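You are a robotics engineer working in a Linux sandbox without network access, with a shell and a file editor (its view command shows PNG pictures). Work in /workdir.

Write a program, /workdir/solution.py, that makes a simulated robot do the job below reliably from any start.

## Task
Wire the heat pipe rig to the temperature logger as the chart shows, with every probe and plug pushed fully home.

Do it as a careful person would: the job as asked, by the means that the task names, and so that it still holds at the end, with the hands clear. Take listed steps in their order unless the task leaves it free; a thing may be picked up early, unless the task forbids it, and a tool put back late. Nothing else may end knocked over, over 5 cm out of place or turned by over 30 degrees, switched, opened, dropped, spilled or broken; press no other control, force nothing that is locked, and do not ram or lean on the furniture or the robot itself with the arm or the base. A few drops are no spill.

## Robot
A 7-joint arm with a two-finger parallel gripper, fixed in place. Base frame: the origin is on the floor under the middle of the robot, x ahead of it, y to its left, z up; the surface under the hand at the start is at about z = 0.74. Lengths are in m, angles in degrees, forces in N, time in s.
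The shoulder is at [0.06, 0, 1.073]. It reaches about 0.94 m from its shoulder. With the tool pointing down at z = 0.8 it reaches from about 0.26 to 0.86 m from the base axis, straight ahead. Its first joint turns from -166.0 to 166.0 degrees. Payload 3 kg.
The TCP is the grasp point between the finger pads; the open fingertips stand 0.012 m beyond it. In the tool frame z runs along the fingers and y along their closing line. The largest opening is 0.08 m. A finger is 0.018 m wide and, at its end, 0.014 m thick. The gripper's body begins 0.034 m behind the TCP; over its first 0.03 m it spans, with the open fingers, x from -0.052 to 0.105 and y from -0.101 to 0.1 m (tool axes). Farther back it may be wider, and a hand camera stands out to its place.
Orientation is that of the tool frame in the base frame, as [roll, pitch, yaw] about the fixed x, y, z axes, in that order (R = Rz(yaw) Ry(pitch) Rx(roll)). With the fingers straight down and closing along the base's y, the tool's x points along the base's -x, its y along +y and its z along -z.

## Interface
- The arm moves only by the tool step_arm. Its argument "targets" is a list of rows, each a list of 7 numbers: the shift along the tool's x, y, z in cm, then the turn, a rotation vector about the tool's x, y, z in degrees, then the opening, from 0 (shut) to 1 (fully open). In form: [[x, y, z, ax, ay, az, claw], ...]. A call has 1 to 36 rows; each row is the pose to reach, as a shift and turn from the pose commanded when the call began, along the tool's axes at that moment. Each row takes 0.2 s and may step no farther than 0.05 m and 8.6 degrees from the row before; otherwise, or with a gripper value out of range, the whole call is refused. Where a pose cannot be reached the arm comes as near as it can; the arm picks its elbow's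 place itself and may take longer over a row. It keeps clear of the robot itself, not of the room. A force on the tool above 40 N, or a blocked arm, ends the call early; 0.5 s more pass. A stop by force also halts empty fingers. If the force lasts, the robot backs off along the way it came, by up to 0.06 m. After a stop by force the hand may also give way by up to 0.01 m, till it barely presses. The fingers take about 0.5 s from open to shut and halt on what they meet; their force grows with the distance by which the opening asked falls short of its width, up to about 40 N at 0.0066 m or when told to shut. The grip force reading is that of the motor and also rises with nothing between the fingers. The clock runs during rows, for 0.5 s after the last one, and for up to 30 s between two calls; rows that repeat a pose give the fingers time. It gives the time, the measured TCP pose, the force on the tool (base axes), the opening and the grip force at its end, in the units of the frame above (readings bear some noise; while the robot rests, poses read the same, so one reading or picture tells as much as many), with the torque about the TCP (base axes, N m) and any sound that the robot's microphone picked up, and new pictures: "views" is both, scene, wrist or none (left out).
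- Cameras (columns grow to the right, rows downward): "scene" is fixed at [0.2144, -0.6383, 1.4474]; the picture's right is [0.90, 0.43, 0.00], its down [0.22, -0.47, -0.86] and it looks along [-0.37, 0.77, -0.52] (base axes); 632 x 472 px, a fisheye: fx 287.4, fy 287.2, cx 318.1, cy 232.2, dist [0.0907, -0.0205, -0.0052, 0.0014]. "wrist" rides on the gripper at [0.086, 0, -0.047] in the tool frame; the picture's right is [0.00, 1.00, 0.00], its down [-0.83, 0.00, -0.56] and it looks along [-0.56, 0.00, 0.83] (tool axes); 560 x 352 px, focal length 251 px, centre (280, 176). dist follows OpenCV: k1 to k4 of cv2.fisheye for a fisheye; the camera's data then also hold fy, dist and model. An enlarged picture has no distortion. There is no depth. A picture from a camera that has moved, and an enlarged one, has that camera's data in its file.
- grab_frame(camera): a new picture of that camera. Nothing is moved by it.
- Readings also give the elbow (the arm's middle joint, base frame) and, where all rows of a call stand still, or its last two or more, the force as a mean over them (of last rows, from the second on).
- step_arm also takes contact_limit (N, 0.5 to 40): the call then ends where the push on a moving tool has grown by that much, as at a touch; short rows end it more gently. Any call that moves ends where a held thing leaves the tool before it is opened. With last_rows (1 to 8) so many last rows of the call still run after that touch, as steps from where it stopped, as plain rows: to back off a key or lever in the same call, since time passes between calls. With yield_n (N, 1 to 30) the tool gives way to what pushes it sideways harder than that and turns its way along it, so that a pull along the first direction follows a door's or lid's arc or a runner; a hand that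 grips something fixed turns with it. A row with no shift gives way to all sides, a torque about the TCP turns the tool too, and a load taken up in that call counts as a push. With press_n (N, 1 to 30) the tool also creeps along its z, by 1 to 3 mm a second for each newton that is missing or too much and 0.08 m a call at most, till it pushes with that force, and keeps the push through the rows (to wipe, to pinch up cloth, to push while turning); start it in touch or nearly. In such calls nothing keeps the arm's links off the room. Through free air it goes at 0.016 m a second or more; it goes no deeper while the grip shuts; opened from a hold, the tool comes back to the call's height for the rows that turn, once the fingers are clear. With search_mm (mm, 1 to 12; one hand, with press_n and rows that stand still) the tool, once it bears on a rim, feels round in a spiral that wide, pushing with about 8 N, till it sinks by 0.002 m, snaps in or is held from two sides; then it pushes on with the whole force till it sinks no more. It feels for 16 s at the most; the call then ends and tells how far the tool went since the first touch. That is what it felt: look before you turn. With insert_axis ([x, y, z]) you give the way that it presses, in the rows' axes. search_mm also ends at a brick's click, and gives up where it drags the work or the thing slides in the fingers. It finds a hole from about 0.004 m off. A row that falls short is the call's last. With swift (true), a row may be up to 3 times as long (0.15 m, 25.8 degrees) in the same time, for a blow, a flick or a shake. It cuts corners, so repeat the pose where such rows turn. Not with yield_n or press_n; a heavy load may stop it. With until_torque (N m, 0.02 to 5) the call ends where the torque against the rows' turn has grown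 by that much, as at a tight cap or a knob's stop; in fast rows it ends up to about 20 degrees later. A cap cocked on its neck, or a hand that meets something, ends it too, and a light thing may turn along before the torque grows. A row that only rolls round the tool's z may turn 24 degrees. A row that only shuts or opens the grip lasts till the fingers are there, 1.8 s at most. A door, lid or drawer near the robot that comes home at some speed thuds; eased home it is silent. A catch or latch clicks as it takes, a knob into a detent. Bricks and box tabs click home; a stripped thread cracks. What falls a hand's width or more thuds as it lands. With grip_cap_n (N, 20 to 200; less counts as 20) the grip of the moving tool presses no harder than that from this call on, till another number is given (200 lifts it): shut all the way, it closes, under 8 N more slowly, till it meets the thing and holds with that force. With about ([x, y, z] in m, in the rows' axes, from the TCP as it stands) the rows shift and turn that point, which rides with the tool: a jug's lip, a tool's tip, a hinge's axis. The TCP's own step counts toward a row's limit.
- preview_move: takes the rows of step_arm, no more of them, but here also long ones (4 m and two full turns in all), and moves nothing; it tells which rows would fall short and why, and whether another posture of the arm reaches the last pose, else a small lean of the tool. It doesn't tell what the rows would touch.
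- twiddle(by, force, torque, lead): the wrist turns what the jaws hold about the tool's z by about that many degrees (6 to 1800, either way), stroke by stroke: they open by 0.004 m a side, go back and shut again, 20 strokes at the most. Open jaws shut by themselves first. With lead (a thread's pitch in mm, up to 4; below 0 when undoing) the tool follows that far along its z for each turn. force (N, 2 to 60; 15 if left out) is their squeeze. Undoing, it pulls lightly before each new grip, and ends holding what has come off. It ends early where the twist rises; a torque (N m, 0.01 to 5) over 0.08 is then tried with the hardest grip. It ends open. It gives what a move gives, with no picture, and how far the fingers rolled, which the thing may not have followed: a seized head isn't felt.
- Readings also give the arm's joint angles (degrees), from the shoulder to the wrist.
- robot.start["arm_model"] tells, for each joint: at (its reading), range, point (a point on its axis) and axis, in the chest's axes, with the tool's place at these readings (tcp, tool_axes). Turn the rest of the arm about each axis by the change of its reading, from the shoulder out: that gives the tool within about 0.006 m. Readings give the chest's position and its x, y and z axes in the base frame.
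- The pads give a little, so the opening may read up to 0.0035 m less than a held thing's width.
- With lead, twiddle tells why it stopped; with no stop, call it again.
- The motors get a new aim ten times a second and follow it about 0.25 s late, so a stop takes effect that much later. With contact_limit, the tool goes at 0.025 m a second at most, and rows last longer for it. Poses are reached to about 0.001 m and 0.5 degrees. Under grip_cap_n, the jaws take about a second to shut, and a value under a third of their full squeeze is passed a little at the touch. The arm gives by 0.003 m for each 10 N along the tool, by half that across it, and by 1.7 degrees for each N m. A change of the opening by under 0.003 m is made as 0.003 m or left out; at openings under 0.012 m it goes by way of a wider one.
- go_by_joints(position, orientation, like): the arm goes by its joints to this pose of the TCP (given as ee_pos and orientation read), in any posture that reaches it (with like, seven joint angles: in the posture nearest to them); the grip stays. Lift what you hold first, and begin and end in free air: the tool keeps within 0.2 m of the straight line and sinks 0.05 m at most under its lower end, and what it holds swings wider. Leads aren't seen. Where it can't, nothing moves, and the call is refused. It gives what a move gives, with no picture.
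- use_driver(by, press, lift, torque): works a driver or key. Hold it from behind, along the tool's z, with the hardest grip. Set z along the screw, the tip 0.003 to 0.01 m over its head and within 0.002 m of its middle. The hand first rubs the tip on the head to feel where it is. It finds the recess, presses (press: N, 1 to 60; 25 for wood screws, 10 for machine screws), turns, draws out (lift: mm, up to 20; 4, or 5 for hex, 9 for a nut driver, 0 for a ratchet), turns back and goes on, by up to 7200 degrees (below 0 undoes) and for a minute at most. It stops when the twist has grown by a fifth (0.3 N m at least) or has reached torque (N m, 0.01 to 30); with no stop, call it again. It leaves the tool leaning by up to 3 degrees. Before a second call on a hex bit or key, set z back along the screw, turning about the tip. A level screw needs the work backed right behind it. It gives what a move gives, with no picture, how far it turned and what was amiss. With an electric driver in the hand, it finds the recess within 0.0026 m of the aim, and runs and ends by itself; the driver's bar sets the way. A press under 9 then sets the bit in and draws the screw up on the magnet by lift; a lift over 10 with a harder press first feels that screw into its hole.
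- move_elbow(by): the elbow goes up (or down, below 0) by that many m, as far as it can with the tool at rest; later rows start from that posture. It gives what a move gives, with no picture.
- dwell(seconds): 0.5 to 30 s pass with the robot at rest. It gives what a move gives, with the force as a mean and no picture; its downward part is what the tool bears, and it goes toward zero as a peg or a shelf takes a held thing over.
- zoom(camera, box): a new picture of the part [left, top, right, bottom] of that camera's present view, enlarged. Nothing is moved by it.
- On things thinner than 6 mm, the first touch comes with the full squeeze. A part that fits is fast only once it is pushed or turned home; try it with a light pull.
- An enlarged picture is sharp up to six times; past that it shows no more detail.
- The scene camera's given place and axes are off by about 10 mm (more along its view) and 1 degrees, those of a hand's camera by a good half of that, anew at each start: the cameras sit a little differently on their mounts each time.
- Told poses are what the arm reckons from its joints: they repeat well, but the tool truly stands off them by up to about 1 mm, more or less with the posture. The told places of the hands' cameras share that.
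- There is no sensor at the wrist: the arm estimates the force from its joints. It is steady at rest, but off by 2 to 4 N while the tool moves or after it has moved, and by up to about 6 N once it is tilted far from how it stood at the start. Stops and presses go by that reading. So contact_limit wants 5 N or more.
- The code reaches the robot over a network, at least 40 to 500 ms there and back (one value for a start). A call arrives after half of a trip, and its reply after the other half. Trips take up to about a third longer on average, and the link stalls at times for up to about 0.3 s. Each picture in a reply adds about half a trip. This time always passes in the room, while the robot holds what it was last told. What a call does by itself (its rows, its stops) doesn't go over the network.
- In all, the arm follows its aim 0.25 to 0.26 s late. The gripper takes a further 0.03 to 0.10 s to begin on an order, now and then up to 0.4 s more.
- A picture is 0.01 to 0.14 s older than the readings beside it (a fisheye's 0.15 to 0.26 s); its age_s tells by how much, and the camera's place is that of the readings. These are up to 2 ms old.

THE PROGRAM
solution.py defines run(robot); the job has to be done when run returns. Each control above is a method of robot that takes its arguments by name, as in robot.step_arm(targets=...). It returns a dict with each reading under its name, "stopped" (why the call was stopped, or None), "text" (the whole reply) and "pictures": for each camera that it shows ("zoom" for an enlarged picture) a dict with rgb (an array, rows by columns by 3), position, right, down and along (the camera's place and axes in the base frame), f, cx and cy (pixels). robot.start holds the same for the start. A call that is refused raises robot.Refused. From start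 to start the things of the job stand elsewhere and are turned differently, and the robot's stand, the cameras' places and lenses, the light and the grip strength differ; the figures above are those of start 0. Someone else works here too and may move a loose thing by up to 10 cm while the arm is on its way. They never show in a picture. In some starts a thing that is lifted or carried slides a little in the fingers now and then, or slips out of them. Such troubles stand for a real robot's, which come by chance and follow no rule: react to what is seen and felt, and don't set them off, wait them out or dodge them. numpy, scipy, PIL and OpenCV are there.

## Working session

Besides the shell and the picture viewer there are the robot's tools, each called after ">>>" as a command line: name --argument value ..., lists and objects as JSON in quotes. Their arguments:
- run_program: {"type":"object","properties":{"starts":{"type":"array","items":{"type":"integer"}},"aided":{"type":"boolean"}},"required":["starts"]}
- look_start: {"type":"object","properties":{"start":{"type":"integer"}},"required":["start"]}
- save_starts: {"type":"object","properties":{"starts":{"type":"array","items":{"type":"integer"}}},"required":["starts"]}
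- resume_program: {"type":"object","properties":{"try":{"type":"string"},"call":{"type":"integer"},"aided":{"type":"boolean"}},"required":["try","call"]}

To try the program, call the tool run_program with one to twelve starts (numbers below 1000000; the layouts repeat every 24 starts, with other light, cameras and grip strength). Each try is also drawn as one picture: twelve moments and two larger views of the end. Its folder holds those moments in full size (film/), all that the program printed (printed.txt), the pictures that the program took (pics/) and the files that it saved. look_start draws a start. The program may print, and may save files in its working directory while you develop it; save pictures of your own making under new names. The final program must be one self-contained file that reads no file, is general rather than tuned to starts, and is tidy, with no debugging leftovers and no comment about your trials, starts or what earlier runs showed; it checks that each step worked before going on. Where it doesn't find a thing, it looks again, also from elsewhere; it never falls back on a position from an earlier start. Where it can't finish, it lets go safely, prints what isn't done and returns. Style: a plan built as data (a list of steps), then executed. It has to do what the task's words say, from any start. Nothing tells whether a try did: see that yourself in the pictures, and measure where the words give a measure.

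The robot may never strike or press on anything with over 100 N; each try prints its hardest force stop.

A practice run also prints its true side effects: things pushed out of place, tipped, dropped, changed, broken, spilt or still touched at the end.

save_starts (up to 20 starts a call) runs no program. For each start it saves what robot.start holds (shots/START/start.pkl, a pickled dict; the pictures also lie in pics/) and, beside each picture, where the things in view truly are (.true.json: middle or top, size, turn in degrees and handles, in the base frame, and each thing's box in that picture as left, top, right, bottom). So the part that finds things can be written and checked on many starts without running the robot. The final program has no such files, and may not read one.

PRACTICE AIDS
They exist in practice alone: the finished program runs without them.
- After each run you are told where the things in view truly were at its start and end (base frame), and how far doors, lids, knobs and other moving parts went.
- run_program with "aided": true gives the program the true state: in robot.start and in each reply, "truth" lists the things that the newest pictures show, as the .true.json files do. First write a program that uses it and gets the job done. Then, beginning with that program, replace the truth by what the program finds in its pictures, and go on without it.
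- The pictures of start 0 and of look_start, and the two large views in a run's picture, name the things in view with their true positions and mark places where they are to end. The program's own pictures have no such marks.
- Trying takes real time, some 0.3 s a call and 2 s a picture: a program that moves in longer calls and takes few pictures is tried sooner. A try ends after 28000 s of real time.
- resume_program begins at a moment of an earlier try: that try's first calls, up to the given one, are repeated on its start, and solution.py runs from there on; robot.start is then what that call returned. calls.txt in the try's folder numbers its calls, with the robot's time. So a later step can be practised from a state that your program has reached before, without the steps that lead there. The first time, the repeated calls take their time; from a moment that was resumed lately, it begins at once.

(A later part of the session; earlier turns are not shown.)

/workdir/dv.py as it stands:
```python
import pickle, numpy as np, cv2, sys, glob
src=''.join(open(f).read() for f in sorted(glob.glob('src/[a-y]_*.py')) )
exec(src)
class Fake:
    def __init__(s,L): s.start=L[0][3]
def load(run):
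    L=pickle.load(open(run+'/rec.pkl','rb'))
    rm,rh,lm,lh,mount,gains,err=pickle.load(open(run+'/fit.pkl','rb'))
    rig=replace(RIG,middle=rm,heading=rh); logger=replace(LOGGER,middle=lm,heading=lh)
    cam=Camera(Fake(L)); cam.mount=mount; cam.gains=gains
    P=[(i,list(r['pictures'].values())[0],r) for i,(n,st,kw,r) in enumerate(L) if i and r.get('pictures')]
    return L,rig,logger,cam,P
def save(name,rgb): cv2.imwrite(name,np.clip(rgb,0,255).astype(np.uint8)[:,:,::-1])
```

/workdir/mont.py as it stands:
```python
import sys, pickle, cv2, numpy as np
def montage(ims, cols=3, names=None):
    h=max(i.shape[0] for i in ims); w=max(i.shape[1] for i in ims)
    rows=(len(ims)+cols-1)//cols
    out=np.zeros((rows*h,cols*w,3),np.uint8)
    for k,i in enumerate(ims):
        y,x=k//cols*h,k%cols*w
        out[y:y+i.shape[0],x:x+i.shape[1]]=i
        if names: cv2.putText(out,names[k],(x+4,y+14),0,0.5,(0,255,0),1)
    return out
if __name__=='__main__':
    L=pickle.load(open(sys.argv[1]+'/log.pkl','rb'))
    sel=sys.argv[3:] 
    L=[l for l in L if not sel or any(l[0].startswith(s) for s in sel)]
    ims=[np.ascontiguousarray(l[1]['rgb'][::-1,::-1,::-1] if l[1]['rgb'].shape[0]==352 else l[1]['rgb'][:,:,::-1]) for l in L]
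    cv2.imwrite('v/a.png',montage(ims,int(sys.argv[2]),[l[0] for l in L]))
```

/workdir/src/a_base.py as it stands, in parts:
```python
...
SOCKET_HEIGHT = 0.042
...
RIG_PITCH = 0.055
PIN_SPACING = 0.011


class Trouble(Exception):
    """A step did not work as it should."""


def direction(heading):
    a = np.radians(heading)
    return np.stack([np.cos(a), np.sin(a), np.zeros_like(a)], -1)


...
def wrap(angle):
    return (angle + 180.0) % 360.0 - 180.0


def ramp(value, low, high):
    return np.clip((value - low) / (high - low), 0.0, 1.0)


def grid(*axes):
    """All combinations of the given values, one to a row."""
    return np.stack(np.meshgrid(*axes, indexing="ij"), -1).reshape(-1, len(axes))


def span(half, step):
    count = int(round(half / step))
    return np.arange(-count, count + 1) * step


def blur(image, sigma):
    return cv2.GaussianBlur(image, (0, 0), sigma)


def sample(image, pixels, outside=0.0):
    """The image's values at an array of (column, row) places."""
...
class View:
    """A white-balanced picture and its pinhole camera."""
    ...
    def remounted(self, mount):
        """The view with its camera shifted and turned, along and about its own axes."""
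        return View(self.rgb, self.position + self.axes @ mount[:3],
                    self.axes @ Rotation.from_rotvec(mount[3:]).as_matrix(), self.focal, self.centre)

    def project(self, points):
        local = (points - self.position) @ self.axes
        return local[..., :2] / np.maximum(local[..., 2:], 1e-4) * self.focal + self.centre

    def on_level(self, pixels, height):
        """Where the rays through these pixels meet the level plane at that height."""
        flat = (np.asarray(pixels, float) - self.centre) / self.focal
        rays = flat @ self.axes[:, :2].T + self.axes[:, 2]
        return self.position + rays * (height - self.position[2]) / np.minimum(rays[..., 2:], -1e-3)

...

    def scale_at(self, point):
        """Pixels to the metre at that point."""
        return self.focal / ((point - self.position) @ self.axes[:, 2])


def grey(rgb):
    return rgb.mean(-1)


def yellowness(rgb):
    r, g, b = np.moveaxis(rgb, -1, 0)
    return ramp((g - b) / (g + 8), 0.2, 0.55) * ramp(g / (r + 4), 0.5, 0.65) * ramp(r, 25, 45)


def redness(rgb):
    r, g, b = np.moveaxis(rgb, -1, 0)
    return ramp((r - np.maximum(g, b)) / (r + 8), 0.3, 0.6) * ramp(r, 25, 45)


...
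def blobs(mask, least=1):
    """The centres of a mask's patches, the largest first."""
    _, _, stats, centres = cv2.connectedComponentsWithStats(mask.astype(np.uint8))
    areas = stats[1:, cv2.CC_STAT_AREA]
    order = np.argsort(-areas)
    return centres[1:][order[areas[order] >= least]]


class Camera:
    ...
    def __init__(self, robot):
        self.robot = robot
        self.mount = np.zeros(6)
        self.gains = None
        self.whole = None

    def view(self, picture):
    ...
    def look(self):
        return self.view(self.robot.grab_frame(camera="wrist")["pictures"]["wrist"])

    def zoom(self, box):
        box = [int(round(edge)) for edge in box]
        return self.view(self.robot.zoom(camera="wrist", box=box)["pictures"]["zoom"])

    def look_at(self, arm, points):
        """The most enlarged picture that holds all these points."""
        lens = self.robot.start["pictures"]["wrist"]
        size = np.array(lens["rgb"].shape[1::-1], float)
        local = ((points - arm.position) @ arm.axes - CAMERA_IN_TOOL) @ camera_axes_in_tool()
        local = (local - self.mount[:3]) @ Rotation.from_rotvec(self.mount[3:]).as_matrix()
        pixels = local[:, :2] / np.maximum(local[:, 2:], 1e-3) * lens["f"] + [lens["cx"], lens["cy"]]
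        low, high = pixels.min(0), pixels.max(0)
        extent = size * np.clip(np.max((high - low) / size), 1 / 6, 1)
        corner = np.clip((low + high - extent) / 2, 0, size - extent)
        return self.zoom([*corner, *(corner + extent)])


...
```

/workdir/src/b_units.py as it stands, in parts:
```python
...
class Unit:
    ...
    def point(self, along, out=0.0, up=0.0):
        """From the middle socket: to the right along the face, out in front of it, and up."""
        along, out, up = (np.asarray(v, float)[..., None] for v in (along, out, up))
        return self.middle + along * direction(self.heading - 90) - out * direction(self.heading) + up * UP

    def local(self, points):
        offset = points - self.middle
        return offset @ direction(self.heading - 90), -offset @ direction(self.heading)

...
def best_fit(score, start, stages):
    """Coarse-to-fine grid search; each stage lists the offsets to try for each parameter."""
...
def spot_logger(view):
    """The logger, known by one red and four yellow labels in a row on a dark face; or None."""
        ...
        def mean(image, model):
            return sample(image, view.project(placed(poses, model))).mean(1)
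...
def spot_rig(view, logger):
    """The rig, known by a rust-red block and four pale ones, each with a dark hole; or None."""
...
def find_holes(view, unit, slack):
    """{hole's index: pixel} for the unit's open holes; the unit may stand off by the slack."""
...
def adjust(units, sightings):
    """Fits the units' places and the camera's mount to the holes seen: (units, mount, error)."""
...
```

```bash
cd /workdir; cat > src/c_ends.py <<'EOF'


# ---------------------------------------------------------------- probes and plugs

@dataclass(frozen=True)
class Kind:
    """A kind of end: a box with pins in front and a black boot behind, where the cable leaves."""
    name: str
    width: float
    pin: float
    body_colour: str
    cable_colour: str


PROBE = Kind("steel probe", 0.016, 0.014, "steel", "yellow")
YELLOW_PLUG = Kind("yellow plug", 0.024, 0.014, "yellow", "yellow")
RED_PLUG = Kind("red plug", 0.016, 0.010, "red", "red")

CORNERS = grid([-1, 1], [-1, 1], [-1, 1])
EDGES = np.array([pair for pair in itertools.combinations(range(8), 2)
                  if np.sum(CORNERS[pair[0]] != CORNERS[pair[1]]) == 1])
EDGE_FACES = CORNERS[EDGES].mean(1)


def body_axes(angles):
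    """Ahead, left and up, as columns, for (heading, pitch, roll); pitch lifts the pins."""
    return Rotation.from_euler("ZYX", np.asarray(angles) * [1, -1, 1], degrees=True).as_matrix()


@dataclass(frozen=True, eq=False)
class End:
    """A probe or plug as seen. Its state is its body's (x, y, z, heading, pitch, roll)."""
    kind: Kind
    state: np.ndarray
    score: float = 0.0

    @property
    def centre(self):
        return self.state[:3]

    @property
    def heading(self):
        return self.state[3]

    @property
    def boot(self):
        return self.points([-BODY_LENGTH / 2 - BOOT_LENGTH, 0, 0])

    def points(self, model):
        return self.centre + np.asarray(model) @ body_axes(self.state[3:]).T

    def surroundings(self, margin):
        return self.centre + CORNERS * [margin, margin, BODY_HEIGHT]


class Sight:
    """What a view shows of leads: their colours and their edges."""

    def __init__(self, view, spot):
        self.view = view
        self.millimetre = view.scale_at(spot) / 1000
        rgb = blur(view.rgb, max(0.6, 0.25 * self.millimetre))
        bright = rgb.max(-1)
        yellow, red = yellowness(rgb), redness(rgb)
        black = ramp(bright / np.percentile(bright[::4, ::4], 70), 0.45, 0.2)
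        self.colours = {"yellow": yellow, "red": red, "black": black,
                        "steel": 1 - np.maximum.reduce([yellow, red, ramp(black, 0.7, 1.0)])}
        light = np.log(rgb + 25)
        dx, dy = (cv2.Sobel(light, -1, *order) * self.millimetre / 8 for order in ((1, 0), (0, 1)))
        tensor = np.stack([(dx * dx).mean(-1), 2 * (dx * dy).mean(-1), (dy * dy).mean(-1)], -1)
        self.edges = tensor / (tensor[..., :1] + tensor[..., 2:] + 0.12 ** 2)

    def score(self, kind, states):
        """How well an end of this kind in each of these states matches the picture, from 0 to 1."""
        view, axes = self.view, body_axes(states[:, 3:])
        half = np.array([BODY_LENGTH, kind.width, BODY_HEIGHT]) / 2 - ROUNDING

        def pixels(model):
            return view.project(states[:, None, :3] + np.einsum("nij,mj->nmi", axes, model))

        def share(colour, model):
            return sample(self.colours[colour], pixels(model))

        ends = pixels(CORNERS * half)[:, EDGES]
        run = ends[:, :, 1] - ends[:, :, 0]
        length = np.linalg.norm(run, axis=-1) + 1e-6
        x, y = np.moveaxis(run / length[..., None], -1, 0)
        tensor = sample(self.edges, ends[:, :, :1] + run[:, :, None] * np.linspace(0.12, 0.88, 7)[:, None]).mean(2)
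        strength = tensor[..., 0] * y * y - tensor[..., 1] * x * y + tensor[..., 2] * x * x
        eye = np.einsum("ni,nij->nj", view.position - states[:, :3], axes)
        faces_seen = np.sum(eye[:, None] * EDGE_FACES > half, -1)
        weights = np.choose(faces_seen, [0, 1, 0.15]) * length
        outline = np.sum(strength * weights, 1) / weights.sum(1)

        rear = -BODY_LENGTH / 2
        boot = share("black", grid(rear - np.array([0.003, 0.005, 0.007]), span(0.0015, 0.0015), [0.001])).mean(1)
        cable = share(kind.cable_colour, grid(rear - BOOT_LENGTH - np.array([0.003, 0.006]), span(0.001, 0.001), [0]))
        body = share(kind.body_colour, grid(span(0.012, 0.004), np.linspace(-0.8, 0.8, 4) * half[1], half[2:]))
        return body.mean(1) * (0.55 * outline + 0.3 * boot + 0.15 * cable.max(1))

    def fit(self, kind, state, *stages):
        """The best match near a state; a stage maps indices of the state to the offsets to try."""
        stages = [[stage.get(i, [0.0]) for i in range(6)] for stage in stages]
        return End(kind, *best_fit(lambda states: self.score(kind, states), state, stages))

    def lying_ends(self, kinds, height, allowed):
        """The ends that lie with their axes at that height on allowed places, the surest first."""
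        def shrunk(image, size):
            return cv2.erode(image, np.ones((int(size * self.millimetre) | 1,) * 2, np.uint8))

        cable = blur(np.maximum(self.colours["yellow"], self.colours["red"]), 4 * self.millimetre)
        dark = blur(self.colours["black"], self.millimetre)
        speck = dark - cv2.dilate(shrunk(dark, 14), np.ones((int(14 * self.millimetre) | 1,) * 2, np.uint8))
        seeds = [(kinds, blobs((speck > 0.35) & (cable > 0.015), 4 * self.millimetre ** 2), (BODY_LENGTH + BOOT_LENGTH) / 2)]
        seeds += [([kind], blobs(shrunk(self.colours[kind.body_colour], 11) > 0.5), 0.0)
                  for kind in kinds if kind is not PROBE]
        found, headings = [], np.arange(0, 360, 6.0)
        for seed_kinds, pixels, offset in seeds:
            spots = self.view.on_level(pixels, height)
            for spot, kind in itertools.product(spots[allowed(spots)][:40], seed_kinds):
                states = np.c_[spot + offset * direction(headings), headings, np.zeros((len(headings), 2))]
                scores = self.score(kind, states)
                if scores.max() > 0.2:
                    found.append(self.fit(kind, states[np.argmax(scores)],
                                          {0: span(0.0045, 0.0015), 1: span(0.0045, 0.0015), 3: span(12, 4)},
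                                          {0: span(0.001, 0.0005), 1: span(0.001, 0.0005), 3: span(3, 1)}))
        kept = []
        for end in sorted(found, key=lambda end: -end.score):
            middle = end.points([-0.02, 0, 0])
            if end.score > LEAST_SCORE and allowed(end.centre) and all(
                    min(np.linalg.norm(end.centre - other.centre) - 0.005,
                        np.linalg.norm(middle - other.points([-0.02, 0, 0]))) > 0.007 for other in kept):
                kept.append(end)
        return kept
EOF
python - <<'EOF'
import re
s=open('/workdir/src/a_base.py').read()
s=s.replace('''PIN_SPACING = 0.011
''','''PIN_SPACING = 0.011

# The leads.
BODY_LENGTH = 0.03
BODY_HEIGHT = 0.016
ROUNDING = 0.0003
BOOT_LENGTH = 0.01
CABLE_LENGTH = 0.47
LEAST_SCORE = 0.35              # of a match that counts as an end
''')
s=s.replace('''    def look_at(self, arm, points):''','''    def panorama(self, rows, times=3):
        """The present view, enlarged piece by piece over these rows of pieces."""
        whole = self.look()
        height, width = whole.rgb.shape[:2]
        rgb = cv2.resize(whole.rgb, None, fx=times, fy=times, interpolation=cv2.INTER_CUBIC)
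        large = View(rgb, whole.position, whole.axes, whole.focal * times, (whole.centre + 0.5) * times - 0.5)
        for row, column in itertools.product(rows, range(times)):
            piece = self.zoom(np.array([column, row, column + 1, row + 1]) * [width, height, width, height] / times)
            large.paste(piece)
        return large

    def look_at(self, arm, points):''')
s=s.replace('''    def scale_at(self, point):''','''    def paste(self, piece):
        """Lays in another view from the same place, matching its brightness."""
        def lens(view):
            return np.array([[view.focal, 0, view.centre[0]], [0, view.focal, view.centre[1]], [0, 0, 1]])
        warp = lens(self) @ self.axes.T @ piece.axes @ np.linalg.inv(lens(piece))
        size = self.rgb.shape[1::-1]
        rgb = cv2.warpPerspective(piece.rgb, warp, size, flags=cv2.INTER_CUBIC, borderMode=cv2.BORDER_REPLICATE)
        covered = cv2.warpPerspective(np.ones(piece.rgb.shape[:2], np.uint8), warp, size, flags=cv2.INTER_NEAREST) > 0
        gain = np.median((grey(self.rgb[covered]) + 1) / (grey(rgb[covered]) + 1))
        self.rgb[covered] = np.maximum(rgb[covered] * gain, 0)

    def scale_at(self, point):''')
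s=s.replace("        self.whole = None\n","")
open('/workdir/src/a_base.py','w').write(s)
# refit start 3
EOF
cat >> dv.py <<'EOF'
KIND={'steel probe':PROBE,'yellow plug':YELLOW_PLUG,'red plug':RED_PLUG}
def true_ends(truth):
    out=[]
    for t in truth:
        if t['name'] in KIND:
            k=KIND[t['name']]; h=t['yaw']+90
            out.append(End(k,np.r_[np.array(t['centre'])-direction(h)*(0 if k is RED_PLUG else 0.002),h,0,0]))
    return out
def draw_end(img,view,e,col=(0,255,0),sc=1):
    half=np.array([BODY_LENGTH,e.kind.width,BODY_HEIGHT])/2
    p=(view.project(e.points(CORNERS*half))+0.5)*sc-0.5
    for a,b in EDGES: cv2.line(img,tuple(np.round(p[a]*16).astype(int)),tuple(np.round(p[b]*16).astype(int)),col,1,cv2.LINE_AA,4)
    q=(view.project(e.boot)+0.5)*sc-0.5; cv2.circle(img,tuple(np.round(q).astype(int)),2,col,-1)
def u8(rgb): return np.ascontiguousarray(np.clip(rgb,0,255).astype(np.uint8))
def survey9(s):
    L,rig,logger,cam,P=load(f'runs/009_start{s}')
    k=[j for j,(i,p,r) in enumerate(P) if L[i][0]=='grab_frame'][-1]
    whole=cam.view(P[k][1]); times=3
    large=View(cv2.resize(whole.rgb,None,fx=times,fy=times,interpolation=cv2.INTER_CUBIC),whole.position,whole.axes,whole.focal*times,(whole.centre+0.5)*times-0.5)
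    for i,p,r in P[k+1:k+7]: large.paste(cam.view(p))
    return L,rig,logger,cam,P,k,large,true_ends(P[k][2]['truth'])
EOF
python - <<'EOF'
from dv import *
L,rig,logger,cam,P=load('runs/009_start3')
k=[j for j,(i,p,r) in enumerate(P) if L[i][0]=='grab_frame'][-1]
cam.mount=np.zeros(6); front=cam.view(P[k-9][1]); lg=spot_logger(front); rg=spot_rig(front,lg)
raw=[(cam.view(P[k-6+j][1]),u) for j,u in enumerate((1,1,0,0,0,0))]; fit=[rg,lg]; mount=np.zeros(6)
for slack in (0.018,0.008,0.002):
    fit,mount,err=adjust(fit,[(v,u,find_holes(v.remounted(mount),fit[u],slack)) for v,u in raw])
pickle.dump((fit[0].middle,fit[0].heading,fit[1].middle,fit[1].heading,mount,cam.gains,err),open('runs/009_start3/fit.pkl','wb'))
EOF
cat > t6.py <<'EOF'
from dv import *
import time
for s in sys.argv[1:]:
    L,rig,logger,cam,P,k,large,T=survey9(s)
    t=time.time(); S=Sight(large,logger.point(-0.15,0.15,-0.04))
    def allowed(p):
        a,o=logger.local(p); return (o>0.005)&(o<0.4)
    E=S.lying_ends([PROBE,YELLOW_PLUG,RED_PLUG],logger.middle[2]-SOCKET_HEIGHT+0.008,allowed)
    out=[];used=set()
    for t_ in T:
        e=min(E,key=lambda e:np.linalg.norm(e.centre-t_.centre)); used.add(id(e))
        out.append((np.linalg.norm((e.centre-t_.centre)[:2])*1000,abs(wrap(e.heading-t_.heading)),e.score,e.kind is t_.kind))
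    out=np.array(out)
    print(s,len(E),'maxerr',out[:,0].max().round(1),out[:,1].max().round(1),'scores',out[:,2].round(2),'kinds',out[:,3].all(),'extra',[(e.kind.name,round(e.score,2)) for e in E if id(e) not in used],round(time.time()-t,1))
EOF
python t6.py 0 1 2 3 5 9 10 11 12 13 14 15 2>&1 | head -40
```

```text
0 10 maxerr 2.7 4.0 scores [0.79 0.8  0.6  0.81 0.66 0.83 0.67 0.81 0.71 0.81] kinds True extra [] 0.6
1 15 maxerr 2.3 2.0 scores [0.8  0.83 0.67 0.78 0.64 0.78 0.63 0.66 0.67 0.73] kinds True extra [('steel probe', 0.45), ('steel probe', 0.42), ('steel probe', 0.42), ('steel probe', 0.41), ('steel probe', 0.39)] 0.6
2 11 maxerr 3.4 3.0 scores [0.83 0.81 0.68 0.82 0.7  0.87 0.69 0.83 0.7  0.89] kinds True extra [('steel probe', 0.37)] 0.6
3 12 maxerr 1.7 2.0 scores [0.8  0.8  0.59 0.85 0.61 0.85 0.58 0.85 0.61 0.78] kinds True extra [('steel probe', 0.57), ('steel probe', 0.38)] 0.5
5 12 maxerr 3.6 2.0 scores [0.83 0.84 0.72 0.84 0.69 0.88 0.67 0.85 0.74 0.86] kinds True extra [('steel probe', 0.38), ('steel probe', 0.37)] 0.5
9 12 maxerr 2.3 3.0 scores [0.81 0.82 0.65 0.84 0.69 0.87 0.67 0.85 0.73 0.84] kinds True extra [('steel probe', 0.47), ('steel probe', 0.35)] 0.7
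10 11 maxerr 2.5 1.0 scores [0.77 0.85 0.63 0.84 0.69 0.88 0.67 0.82 0.67 0.83] kinds True extra [('steel probe', 0.6)] 0.5
11 10 maxerr 4.4 4.0 scores [0.8  0.8  0.63 0.82 0.67 0.83 0.7  0.84 0.7  0.86] kinds True extra [] 0.5
12 10 maxerr 2.7 2.0 scores [0.81 0.82 0.66 0.88 0.61 0.83 0.67 0.84 0.69 0.84] kinds True extra [] 0.6
13 13 maxerr 38.9 124.0 scores [0.74 0.79 0.69 0.56 0.63 0.55 0.61 0.52 0.63 0.58] kinds False extra [('steel probe', 0.42), ('steel probe', 0.4), ('steel probe', 0.39)] 0.5
14 10 maxerr 1.9 3.0 scores [0.81 0.82 0.67 0.86 0.7  0.84 0.66 0.84 0.72 0.84] kinds True extra [] 0.5
15 10 maxerr 2.2 3.0 scores [0.77 0.78 0.64 0.82 0.66 0.84 0.66 0.83 0.69 0.83] kinds True extra [] 0.6
```

```bash
cd /workdir; cat > t7.py <<'EOF'
from dv import *
from mont import montage
ims=[]
for s in sys.argv[1:]:
    L,rig,logger,cam,P,k,large,T=survey9(s)
    S=Sight(large,logger.point(-0.15,0.15,-0.04))
    def allowed(p):
        a,o=logger.local(p); return (o>0.005)&(o<0.4)
    E=S.lying_ends([PROBE,YELLOW_PLUG,RED_PLUG],logger.middle[2]-SOCKET_HEIGHT+0.008,allowed)
    img=u8(large.rgb)
    for e in E:
        draw_end(img,large,e,(0,255,0) if e.kind is PROBE else (0,0,255))
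    img=np.ascontiguousarray(img[::-1,::-1])
    for e in E:
        p=np.array(img.shape[1::-1])-large.project(e.centre); cv2.putText(img,f'{e.score:.2f}',(int(p[0])-15,int(p[1])-18),0,0.5,(255,0,255),1)
    ims.append(img[370:830,250:1450])
    if s=='13': print(large.rgb[tuple(large.project(np.array([t.centre for t in T if t.kind is YELLOW_PLUG])).astype(int).T[::-1])], np.median(large.rgb[300:600],(0,1)))
save('v/a.png',montage(ims,1))
EOF
python t7.py 13 1 10
```

```text
[[237.18445 198.28027 108.73674]
 [222.64458 207.45815 112.18796]
 [222.43877 206.4773  114.68845]
 [221.5756  205.68202 107.7018 ]] [212.26732 211.29921 212.07137]
```

View /workdir/v/a.png

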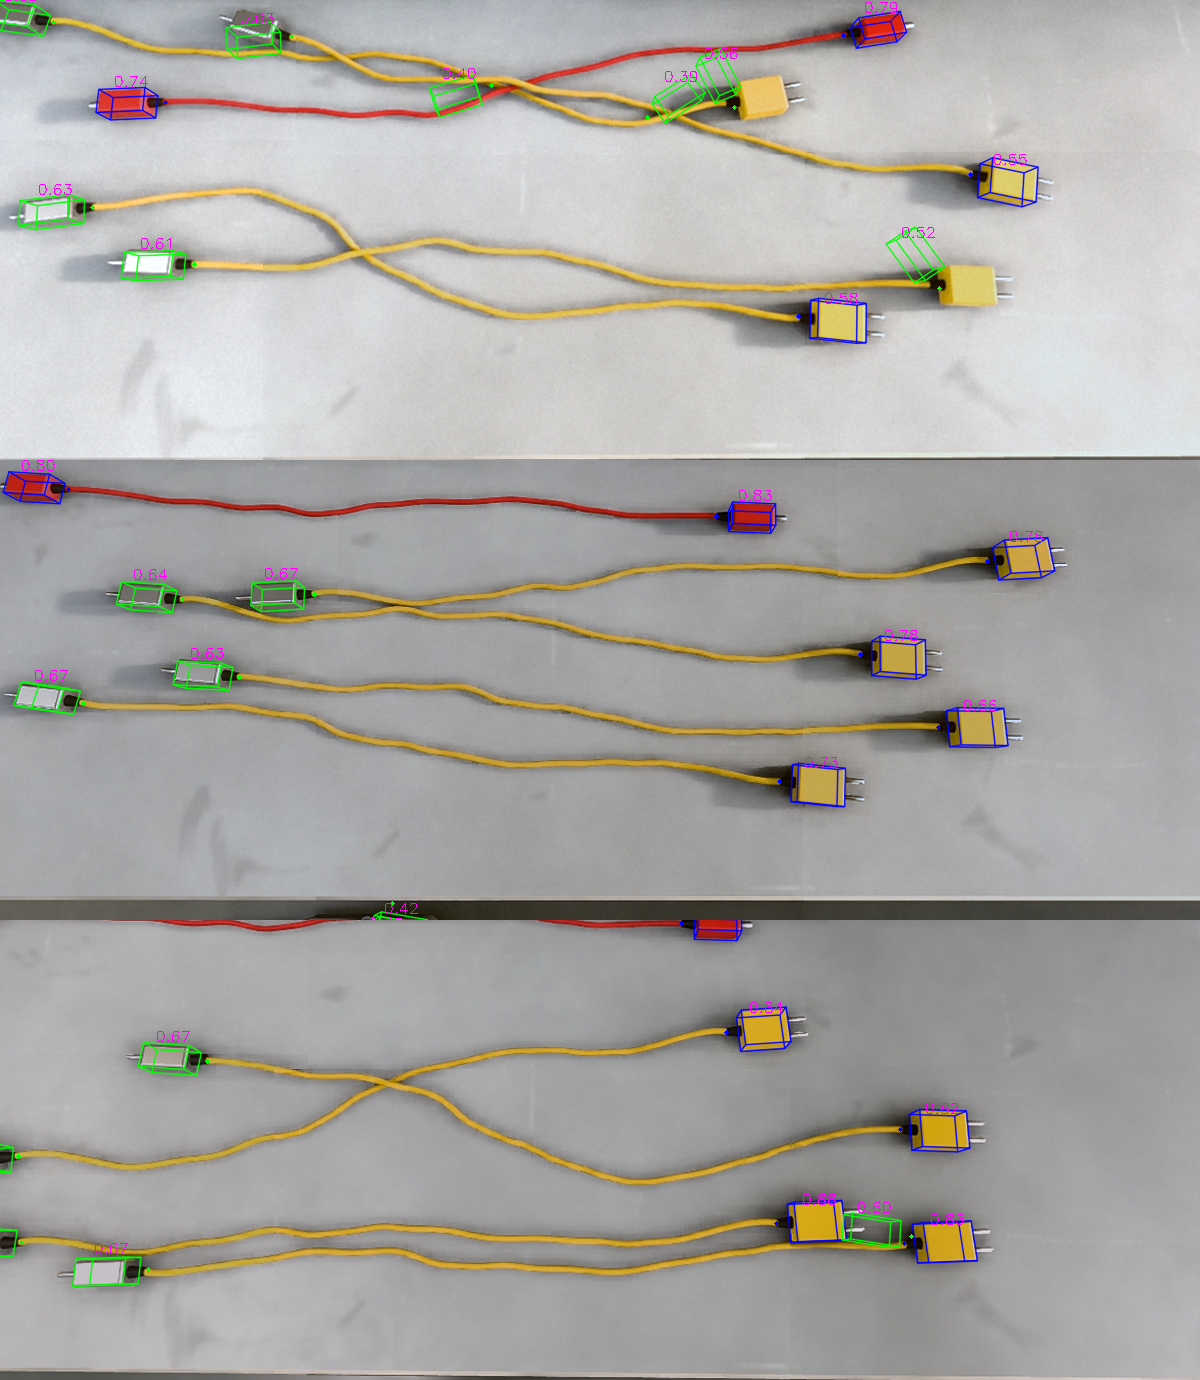

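```bash
cd /workdir; cat > t8.py <<'EOF'
from dv import *
from mont import montage
ims=[]
for s in sys.argv[1:]:
    L,rig,logger,cam,P,k,large,T=survey9(s)
    for t in T:
        if t.kind is PROBE:
            x,y=large.project(t.centre).astype(int)
            ims.append(u8(cv2.resize(large.rgb[y-26:y+26,x-54:x+54],None,fx=2.2,fy=2.2,interpolation=cv2.INTER_CUBIC))[::-1,::-1])
save('v/a.png',montage(ims,8))
EOF
python t8.py 0 1 2 3 5 9 10 11 12 13 14 15
```

```text
(no output)
```

View /workdir/v/a.png

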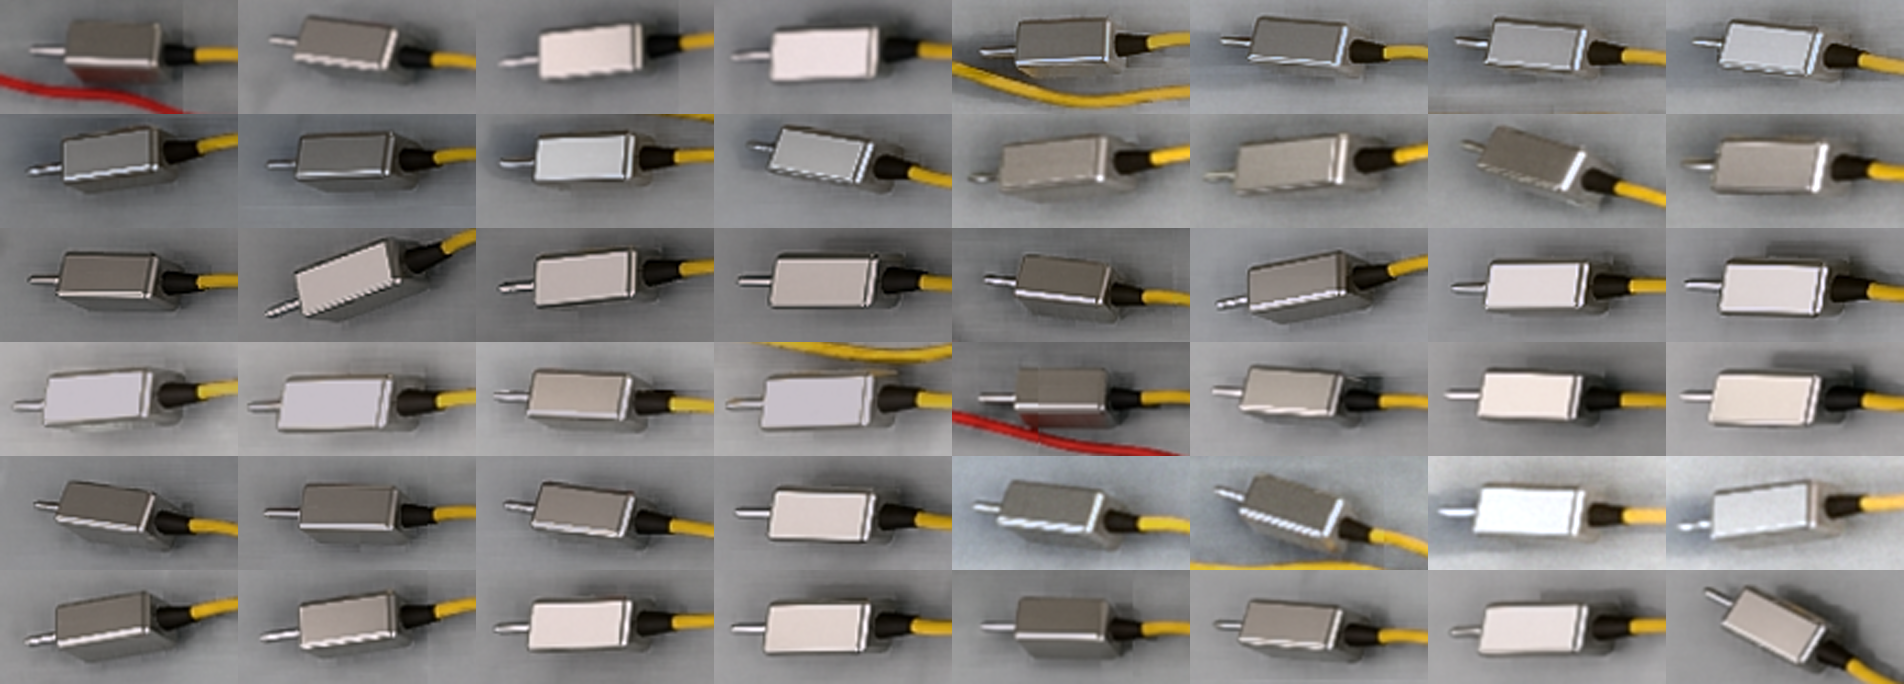

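```bash
cd /workdir; python - <<'EOF'
s=open('src/a_base.py').read()
s=s.replace("ramp((g - b) / (g + 8), 0.2, 0.55)","ramp((g - b) / (g + 8), 0.18, 0.42)")
s=s.replace("LEAST_SCORE = 0.35 ","LEAST_SCORE = 0.42 ")
open('src/a_base.py','w').write(s)
s=open('src/c_ends.py').read()
a=s.index("class Sight:")
s=s[:a]+'''class Sight:
    """What a view shows of leads: their colours and their edges."""

    def __init__(self, view, spot):
        self.view = view
        self.millimetre = view.scale_at(spot) / 1000
        rgb = blur(view.rgb, max(0.6, 0.25 * self.millimetre))
        bright = rgb.max(-1)
        yellow, red = yellowness(rgb), redness(rgb)
        black = ramp(bright / np.percentile(bright[::4, ::4], 70), 0.5, 0.25)
        self.colours = {"yellow": yellow, "red": red, "black": black, "steel": 1 - np.maximum(yellow, red)}
        light = np.log(rgb + 25)
        dx, dy = (cv2.Sobel(light, -1, *order) * self.millimetre / 8 for order in ((1, 0), (0, 1)))
        tensor = np.stack([(dx * dx).mean(-1), 2 * (dx * dy).mean(-1), (dy * dy).mean(-1)], -1)
        self.edges = tensor / (tensor[..., :1] + tensor[..., 2:] + 0.09 ** 2)
        self.colourless_edges = self.edges * self.shrunk(self.colours["steel"], 2)[..., None]

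    def shrunk(self, image, millimetres):
        return cv2.erode(image, np.ones((int(millimetres * self.millimetre) | 1,) * 2, np.uint8))

    def score(self, kind, states):
        """How well an end of this kind in each of these states matches the picture, from 0 to 1."""
        view, axes = self.view, body_axes(states[:, 3:])
        half = np.array([BODY_LENGTH, kind.width, BODY_HEIGHT]) / 2 - ROUNDING

        def pixels(model):
            return view.project(states[:, None, :3] + np.einsum("nij,mj->nmi", axes, model))

        def share(colour, model):
            return sample(self.colours[colour], pixels(model))

        def sharpness(lines):
            ends = pixels(lines.reshape(-1, 3)).reshape(len(states), -1, 2, 2)
            run = ends[:, :, 1:] - ends[:, :, :1]
            x, y = np.moveaxis(run[:, :, 0] / (np.linalg.norm(run, axis=-1) + 1e-6), -1, 0)
            edges = self.colourless_edges if kind is PROBE else self.edges
            tensor = sample(edges, ends[:, :, :1] + run * np.linspace(0.12, 0.88, 7)[:, None]).mean(2)
            return tensor[..., 0] * y * y - tensor[..., 1] * x * y + tensor[..., 2] * x * x

        eye = np.einsum("ni,nij->nj", view.position - states[:, :3], axes)
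        faces_seen = np.sum(eye[:, None] * EDGE_FACES > half, -1)
        if kind is PROBE:       # its sides mirror the table, so the rim of its top face counts most
            weights = np.where(EDGE_FACES[:, 2] > 0, 1, 0.25) * (faces_seen > 0)
        else:
            weights = np.choose(faces_seen, [0, 1, 0.15])
        weights = weights * np.where(EDGE_FACES[:, 0] == 0, 1.5, np.where(EDGE_FACES[:, 2] == 0, 0.4, 1))
        outline = np.sum(sharpness((CORNERS * half)[EDGES]) * weights, 1) / weights.sum(1)

        front, rear = BODY_LENGTH / 2, -BODY_LENGTH / 2
        pins = sharpness(np.array([[[front + kind.pin * part, place + side, 0] for part in (0.45, 0.9)]
                                   for place in kind.pin_places for side in (-0.001, 0.001)])).mean(1)
        boot = share("black", grid(rear - np.array([0.003, 0.005, 0.007]), span(0.0015, 0.0015), [0.001])).mean(1)
        cable = share(kind.cable_colour, grid(rear - BOOT_LENGTH - np.array([0.003, 0.006]), span(0.001, 0.001), [0]))
        body = share(kind.body_colour, grid(span(0.012, 0.004), np.linspace(-0.8, 0.8, 4) * half[1], half[2:]))
        return body.mean(1) * (0.45 * outline + 0.15 * pins + 0.25 * boot + 0.15 * cable.max(1))

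    def fit(self, kind, state, *stages):
        """The best match near a state; a stage maps indices of the state to the offsets to try."""
        stages = [[stage.get(i, [0.0]) for i in range(6)] for stage in stages]
        return End(kind, *best_fit(lambda states: self.score(kind, states), state, stages))

    def lying_ends(self, height, allowed):
        """The ends that lie on allowed places with their axes at that height, the surest first."""
        cable = blur(1 - self.colours["steel"], 4 * self.millimetre)
        dark = blur(self.colours["black"], self.millimetre)
        speck = dark + self.shrunk(-self.shrunk(dark, 14), 14)
        boots = blobs((speck > 0.35) & (cable > 0.015), 4 * self.millimetre ** 2)
        seeds = [(kind, boots, (BODY_LENGTH + BOOT_LENGTH) / 2) for kind in (PROBE, YELLOW_PLUG, RED_PLUG)]
        seeds += [(kind, blobs(self.shrunk(self.colours[kind.body_colour], 11) > 0.5), 0.0)
                  for kind in (YELLOW_PLUG, RED_PLUG)]
        found, headings = [], np.arange(0, 360, 5.0)
        for kind, pixels, offset in seeds:
            spots = self.view.on_level(pixels, height)
            for spot in spots[allowed(spots)][:40]:
                states = np.c_[spot + offset * direction(headings), headings, np.zeros((len(headings), 2))]
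                scores = self.score(kind, states)
                if scores.max() > 0.2:
                    found.append(self.fit(kind, states[np.argmax(scores)],
                                          {0: span(0.004, 0.001), 1: span(0.004, 0.001), 3: span(12, 3)},
                                          {0: span(0.001, 0.0005), 1: span(0.001, 0.0005), 3: span(3, 1)}))
        kept = []
        for end in sorted(found, key=lambda end: -end.score - 0.1 * (end.kind is not PROBE)):
            if end.score > LEAST_SCORE and allowed(end.centre) and not any(map(end.overlaps, kept)):
                kept.append(end)
        return kept
'''
s=s.replace('''    pin: float
''','''    pin: float
    pin_places: tuple
''').replace('0.016, 0.014, "steel"','0.016, 0.014, (0.0,), "steel"').replace('0.024, 0.014, "yellow"','0.024, 0.014, (-PIN_SPACING / 2, PIN_SPACING / 2), "yellow"').replace('0.016, 0.010, "red"','0.016, 0.010, (0.0,), "red"')
s=s.replace('''    def surroundings(self''','''    def overlaps(self, other):
        """Whether the two would have their bodies or their boots in one place."""
        model = [[0, 0, 0], [-(BODY_LENGTH + BOOT_LENGTH) / 2, 0, 0]]
        return bool(np.any(np.linalg.norm(self.points(model) - other.points(model), axis=1) < [0.013, 0.009]))

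    def surroundings(self''')
open('src/c_ends.py','w').write(s)
for f in ('t6.py','t7.py'):
    s=open(f).read().replace("[PROBE,YELLOW_PLUG,RED_PLUG],","").replace("o<0.4)","o<0.36)"); open(f,'w').write(s)
EOF
python t6.py 0 1 2 3 5 9 10 11 12 13 14 15 2>&1 | head -40
```

```text
0 10 maxerr 3.1 2.0 scores [0.78 0.84 0.79 0.87 0.8  0.84 0.83 0.87 0.8  0.88] kinds True extra [] 0.8
1 11 maxerr 2.7 2.0 scores [0.81 0.86 0.81 0.85 0.81 0.83 0.81 0.83 0.8  0.81] kinds True extra [('steel probe', 0.5)] 0.8
2 10 maxerr 3.8 1.0 scores [0.84 0.85 0.81 0.88 0.81 0.87 0.83 0.89 0.79 0.88] kinds True extra [] 0.9
3 11 maxerr 1.7 3.0 scores [0.77 0.83 0.64 0.89 0.69 0.88 0.68 0.84 0.74 0.85] kinds True extra [('steel probe', 0.42)] 0.7
5 10 maxerr 3.0 2.0 scores [0.87 0.87 0.85 0.89 0.84 0.91 0.83 0.9  0.87 0.91] kinds True extra [] 0.9
9 12 maxerr 1.9 3.0 scores [0.83 0.86 0.83 0.89 0.82 0.91 0.81 0.9  0.82 0.89] kinds True extra [('steel probe', 0.44), ('steel probe', 0.42)] 0.7
10 10 maxerr 2.8 2.0 scores [0.78 0.89 0.76 0.88 0.78 0.92 0.81 0.88 0.79 0.88] kinds True extra [] 0.8
11 10 maxerr 1.6 3.0 scores [0.84 0.84 0.78 0.88 0.83 0.88 0.85 0.9  0.82 0.9 ] kinds True extra [] 0.8
12 10 maxerr 2.9 2.0 scores [0.83 0.86 0.8  0.9  0.79 0.89 0.84 0.89 0.83 0.89] kinds True extra [] 0.8
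13 10 maxerr 2.7 1.0 scores [0.82 0.83 0.83 0.82 0.83 0.79 0.8  0.76 0.76 0.81] kinds True extra [] 0.7
14 10 maxerr 1.5 1.0 scores [0.83 0.86 0.84 0.89 0.86 0.9  0.82 0.9  0.83 0.89] kinds True extra [] 0.8
15 11 maxerr 2.2 1.0 scores [0.83 0.83 0.83 0.87 0.76 0.85 0.75 0.88 0.8  0.89] kinds True extra [('steel probe', 0.48)] 0.6
```

```bash
cd /workdir; cat > t9.py <<'EOF'
from dv import *
import time
R=[]
for s in sys.argv[1:]:
    L,rig,logger,cam,P,k,large,T=survey9(s)
    row=[]
    for i,p,r in P[k+7:]:
        v=cam.view(p); c=v.on_level(np.array([280,176.]),0.748)
        t=min(T,key=lambda e:np.linalg.norm(e.centre-c))
        S=Sight(v,t.centre); t0=time.time()
        E=[e for e in S.lying_ends(logger.middle[2]-SOCKET_HEIGHT+0.008,lambda p:np.linalg.norm(p-c,axis=-1)<0.05) if e.kind is t.kind]
        if not E: print('none',s,i); continue
        e=min(E,key=lambda e:np.linalg.norm(e.centre-c))
        d=(e.centre-t.centre)@body_axes(t.state[3:])*1000
        row.append([*d[:2],wrap(e.heading-t.heading),e.score,[PROBE,YELLOW_PLUG,RED_PLUG].index(t.kind),time.time()-t0])
    row=np.array(row); R.append(row)
    print(s,len(row),'max',np.abs(row[:,:3]).max(0).round(1),'min score',row[:,3].min().round(2),'t',row[:,5].mean().round(2))
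R=np.vstack(R)
for k in range(3): print(k,R[R[:,4]==k,:4].mean(0).round(2),R[R[:,4]==k,:4].std(0).round(2))
EOF
python t9.py 0 1 2 3 5 9 10 11 12 13 14 15 2>&1 | head -40
```

```text
0 10 max [2.9 0.8 3. ] min score 0.84 t 0.05
1 10 max [1.5 2.1 3. ] min score 0.81 t 0.05
2 10 max [1.1 1.7 2. ] min score 0.85 t 0.06
3 10 max [1.1 2.  3. ] min score 0.79 t 0.05
5 10 max [3. 2. 2.] min score 0.88 t 0.05
9 10 max [1.7 1.1 1. ] min score 0.86 t 0.06
10 10 max [1.4 1.5 2. ] min score 0.87 t 0.05
11 10 max [1.4 1.  2. ] min score 0.82 t 0.05
12 6 max [1.6 2.  2. ] min score 0.89 t 0.04
13 10 max [3.7 2.4 2. ] min score 0.64 t 0.05
14 10 max [1.2 0.8 3. ] min score 0.86 t 0.06
15 10 max [1.9 2.8 2. ] min score 0.83 t 0.05
0 [-0.81  0.09 -0.08  0.88] [1.07 1.   1.24 0.03]
1 [-0.27  0.36 -0.4   0.91] [1.01 1.03 0.65 0.07]
2 [0.12 0.04 0.48 0.91] [0.94 0.94 1.58 0.04]
```

```bash
cd /workdir; cat > src/d_trace.py <<'EOF'


# ---------------------------------------------------------------- following cables

def cable_map(sight, ends):
    """How likely a yellow cable runs at each pixel, in view or hidden under something."""
    hidden = sight.colours["red"].copy()
    for end in ends:
        box = CORNERS * [BODY_LENGTH / 2 + 0.006, end.kind.width / 2 + 0.001, BODY_HEIGHT / 2] - [0.004, 0, 0]
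        cv2.fillConvexPoly(hidden, cv2.convexHull(sight.view.project(end.points(box)).astype(np.int32)), 1)
    return blur(np.maximum(sight.colours["yellow"], 0.7 * hidden), 0.7 * sight.millimetre)


def follow_cable(view, cables, level, start, targets):
    """For each target, the cost of the smoothest cable of a lead's length that leads to it."""
    step, turns = 0.004, span(18, 3)

    def outlet(end):
        """Where its cable seems to begin on the table, and how much of the cable that leaves out."""
        seen = view.on_level(view.project(end.boot), level)
        return seen, (end.boot - seen) @ direction(end.heading) + 0.25 * (end.boot[2] - level)

    origin, length = outlet(start)
    offsets = grid(span(0.002, 0.001), span(15, 3))
    places = origin + offsets[:, :1] * direction(start.heading + 90)
    headings, costs = start.heading + 180 + offsets[:, 1], np.zeros(len(offsets))
    tolerance = 0.005 + 0.3 * (start.boot[2] - level)
    outlets, best = [outlet(target) for target in targets], np.full(len(targets), NO_CABLE)
    while length < CABLE_LENGTH + 0.08:
        length += step
        headings = (headings[:, None] + turns).ravel()
        places = np.repeat(places, len(turns), 0) + step * direction(headings)
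        costs = (costs[:, None] + (turns / 9) ** 2).ravel() + 2.5 * ramp(sample(cables, view.project(places)), 0.8, 0.1)
        order = np.argsort(costs)
        cells = np.round(np.c_[places[order, :2] / 0.0015, headings[order] / 6]) @ [1e7, 1e3, 1]
        keep = order[np.sort(np.unique(cells, return_index=True)[1])][:1500]
        places, headings, costs = places[keep], headings[keep], costs[keep]
        for k, (target, (goal, extra)) in enumerate(zip(targets, outlets)):
            ahead, aside = (goal - places) @ direction(target.heading), (goal - places) @ direction(target.heading + 90)
            misfit = np.minimum(((length + ahead + extra - CABLE_LENGTH) / tolerance) ** 2, 25)
            total = costs + misfit + (aside / 0.003) ** 2 + (wrap(headings - target.heading) / 20) ** 2
            best[k] = np.min(total[np.abs(ahead) < step], initial=best[k])
    return best


def pair_up(costs):
    """For each row, its column in the cheapest one-to-one pairing, and the cost of doing otherwise."""
    def cheapest(table):
        rows, columns = linear_sum_assignment(table)
        return columns, table[rows, columns].sum()

    columns, total = cheapest(costs)
    margins = []
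    for row, column in enumerate(columns):
        barred = costs.copy()
        barred[row, column] = 1e6
        margins.append(cheapest(barred)[1] - total)
    return columns, np.array(margins)
EOF
sed -i 's/^LEAST_SCORE = .*/&\nNO_CABLE = 90.0                 # the cost of a trace that finds no way/' src/a_base.py
cat > t10.py <<'EOF'
from dv import *
import dv,time
for s in sys.argv[1:]:
    L,rig,logger,cam,P,k,large,T=survey9(s)
    S=Sight(large,logger.point(-0.15,0.15,-0.04)); tz=logger.middle[2]-SOCKET_HEIGHT
    def allowed(p):
        a,o=logger.local(p); return (o>0.005)&(o<0.36)
    E=S.lying_ends(tz+0.008,allowed)
    near=lambda t:min(E,key=lambda e:np.linalg.norm(e.centre-t.centre))
    pr=[near(t) for t in T if t.kind is PROBE]; yp=[near(t) for t in T if t.kind is YELLOW_PLUG]
    t0=time.time(); cm=cable_map(S,[near(t) for t in T])
    C=np.array([follow_cable(large,cm,tz+0.003,p,yp) for p in pr]); t1=time.time()-t0
    cols,m=pair_up(C)
    Ls=[]
    for Lc in (0.46,0.465,0.47,0.475,0.48,0.485):
        dv.CABLE_LENGTH=Lc; Ls.append(sum(follow_cable(large,cm,tz+0.003,p,[y])[0] for p,y in zip(pr,yp)))
    dv.CABLE_LENGTH=0.47
    print(s,cols,m.round(1),np.diag(C).round(1),round(t1,1),np.round(Ls,0))
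EOF
python t10.py 0 1 2 3 5 9 10 11 12 13 14 15 2>&1 | head -40
```

```text
0 [0 1 2 3] [167.1 151.  151.  168.1] [5.1 7.9 4.1 4. ] 1.9 [40. 28. 21. 19. 21. 29.]
1 [0 1 2 3] [107.3 107.3 122.2 133.3] [6.6 5.2 3.1 3. ] 2.0 [36. 24. 18. 16. 19. 27.]
2 [0 1 2 3] [130.8 130.8 108.6 108.6] [4.8 6.5 5.2 3.5] 1.9 [39. 27. 20. 18. 20. 27.]
3 [0 1 2 3] [  7.5  11.    7.5 169. ] [5.7 7.4 6.1 3.6] 1.9 [41. 29. 23. 21. 23. 31.]
5 [0 1 2 3] [165.8  52.8  52.8  81.5] [4.8 6.5 4.  3.9] 2.0 [36. 25. 19. 18. 21. 29.]
9 [0 1 2 3] [108.1 108.1 169.9 171.1] [5.3 5.8 4.3 3.1] 2.0 [38. 26. 19. 16. 18. 25.]
10 [0 1 2 3] [106.6  60.8 106.6  60.8] [6.8 5.5 6.  5. ] 2.1 [42. 30. 23. 21. 24. 31.]
11 [0 1 2 3] [166.5 166.5 168.8 167.6] [6.  7.5 3.4 4.9] 1.9 [40. 28. 22. 20. 23. 30.]
12 [0 1 2 3] [109.3 109.3 168.1 165.7] [7.7 5.6 4.2 6.6] 1.9 [42. 31. 24. 22. 25. 33.]
13 [0 1 2 3] [107.  107.   58.3  58.3] [7.1 6.  4.6 6.6] 1.5 [41. 30. 24. 23. 26. 33.]
14 [0 1 2 3] [116.8 116.8 150.4 150.4] [6.9 6.1 4.3 3.4] 1.8 [40. 28. 21. 18. 21. 28.]
15 [0 1 2 3] [167.8 167.3 110.3 110.3] [5.1 7.1 5.6 4.1] 1.8 [40. 29. 22. 20. 23. 30.]
```

```bash
cd /workdir; sed -i 's/^CABLE_LENGTH = 0.47$/CABLE_LENGTH = 0.475            # from boot to boot/' src/a_base.py
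python - <<'EOF'
import pickle
for run in ('runs/005_start6','runs/006_start6','runs/007_start6','runs/004_start6','runs/003_start6'):
    try: t=open(run+'/printed.txt').read()
    except: continue
    i=t.find('sank')
    if i>0: print(run, t[max(0,i-900):i+700]); break
EOF
grep -n "press_n" exp*.py | head -5
```

```text
runs/006_start6 79.9, 23.0, -179.8] [-1.1, -1.2, -0.8] [0.01, -0.27, -0.07] 0.0152 42.7  []
front 14.9 [0.7062, -0.0611, 0.7873] [179.9, 23.0, -179.8] [0.7, 0.3, 0.4] [-0.07, -0.03, -0.2] 0.0152 42.9  []
    {'name': 'steel probe', 'centre': [0.643, 0.126, 0.748], 'size': [0.016, 0.016, 0.054], 'yaw': 0.0, 'tilt': 90, 'foot_top_z': [0.74, 0.756]}
    {'name': 'steel probe', 'centre': [0.732, -0.061, 0.78], 'size': [0.016, 0.016, 0.054], 'yaw': -89.0, 'tilt': 90, 'foot_top_z': [0.772, 0.788]}
    {'name': 'steel probe', 'centre': [0.532, 0.006, 0.748], 'size': [0.016, 0.016, 0.054], 'yaw': 3.0, 'tilt': 90, 'foot_top_z': [0.74, 0.756]}
    {'name': 'steel probe', 'centre': [0.494, 0.148, 0.748], 'size': [0.016, 0.016, 0.054], 'yaw': 0.0, 'tilt': 90, 'foot_top_z': [0.74, 0.756]}
search 22.4 [0.746, -0.0604, 0.79] [179.6, 22.1, -179.9] [-5.2, -0.3, 1.5] [-0.11, -0.41, 0.0] 0.0152 43.1 stopped in row 10: it sank and bears again, or is held from two sides; the commanded pose is now the measured one ['heard: snap']
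t: 22.4
ee_pos: [0.746, -0.0604, 0.79]
orientation: [179.6, 22.1, -179.9]
contact_force: [-5.2, -0.3, 1.5]
mean force: [-9.64, 0.79, 1.91]
ft_torque: [-0.11, -0.41, 0.0]
grip_width: 0.0152
grasp_force: 43.1
joint angles: [9.8, 44.5, -12.1, 105.6, 43.9, 11.3, -39.2]
elbow: [0.3381, 0.0312, 1.242]
joints allow a turn about the tool's z of: [170.0, -240.0]
the tool went since the first touch: [0.014, 0.0009, 0.003]
chest position: [0.0, 0.0001, 1.0729]
chest axes: [[1.0, 0.0, 0.0001], [0.0, 1.0, 0.0], [-0.0001, 0.0, 1.0]]
heard: snap
stopped in row 10: it sank and bears again, or is held 
exp4.py:23:        r=robot.step_arm(targets=[[0,0,0,0,0,0,0]]*10, press_n=25, search_mm=5, insert_axis=[float(x) for x in ax], views='none'); a.last=r; show('search',r); print(r['text'])
```

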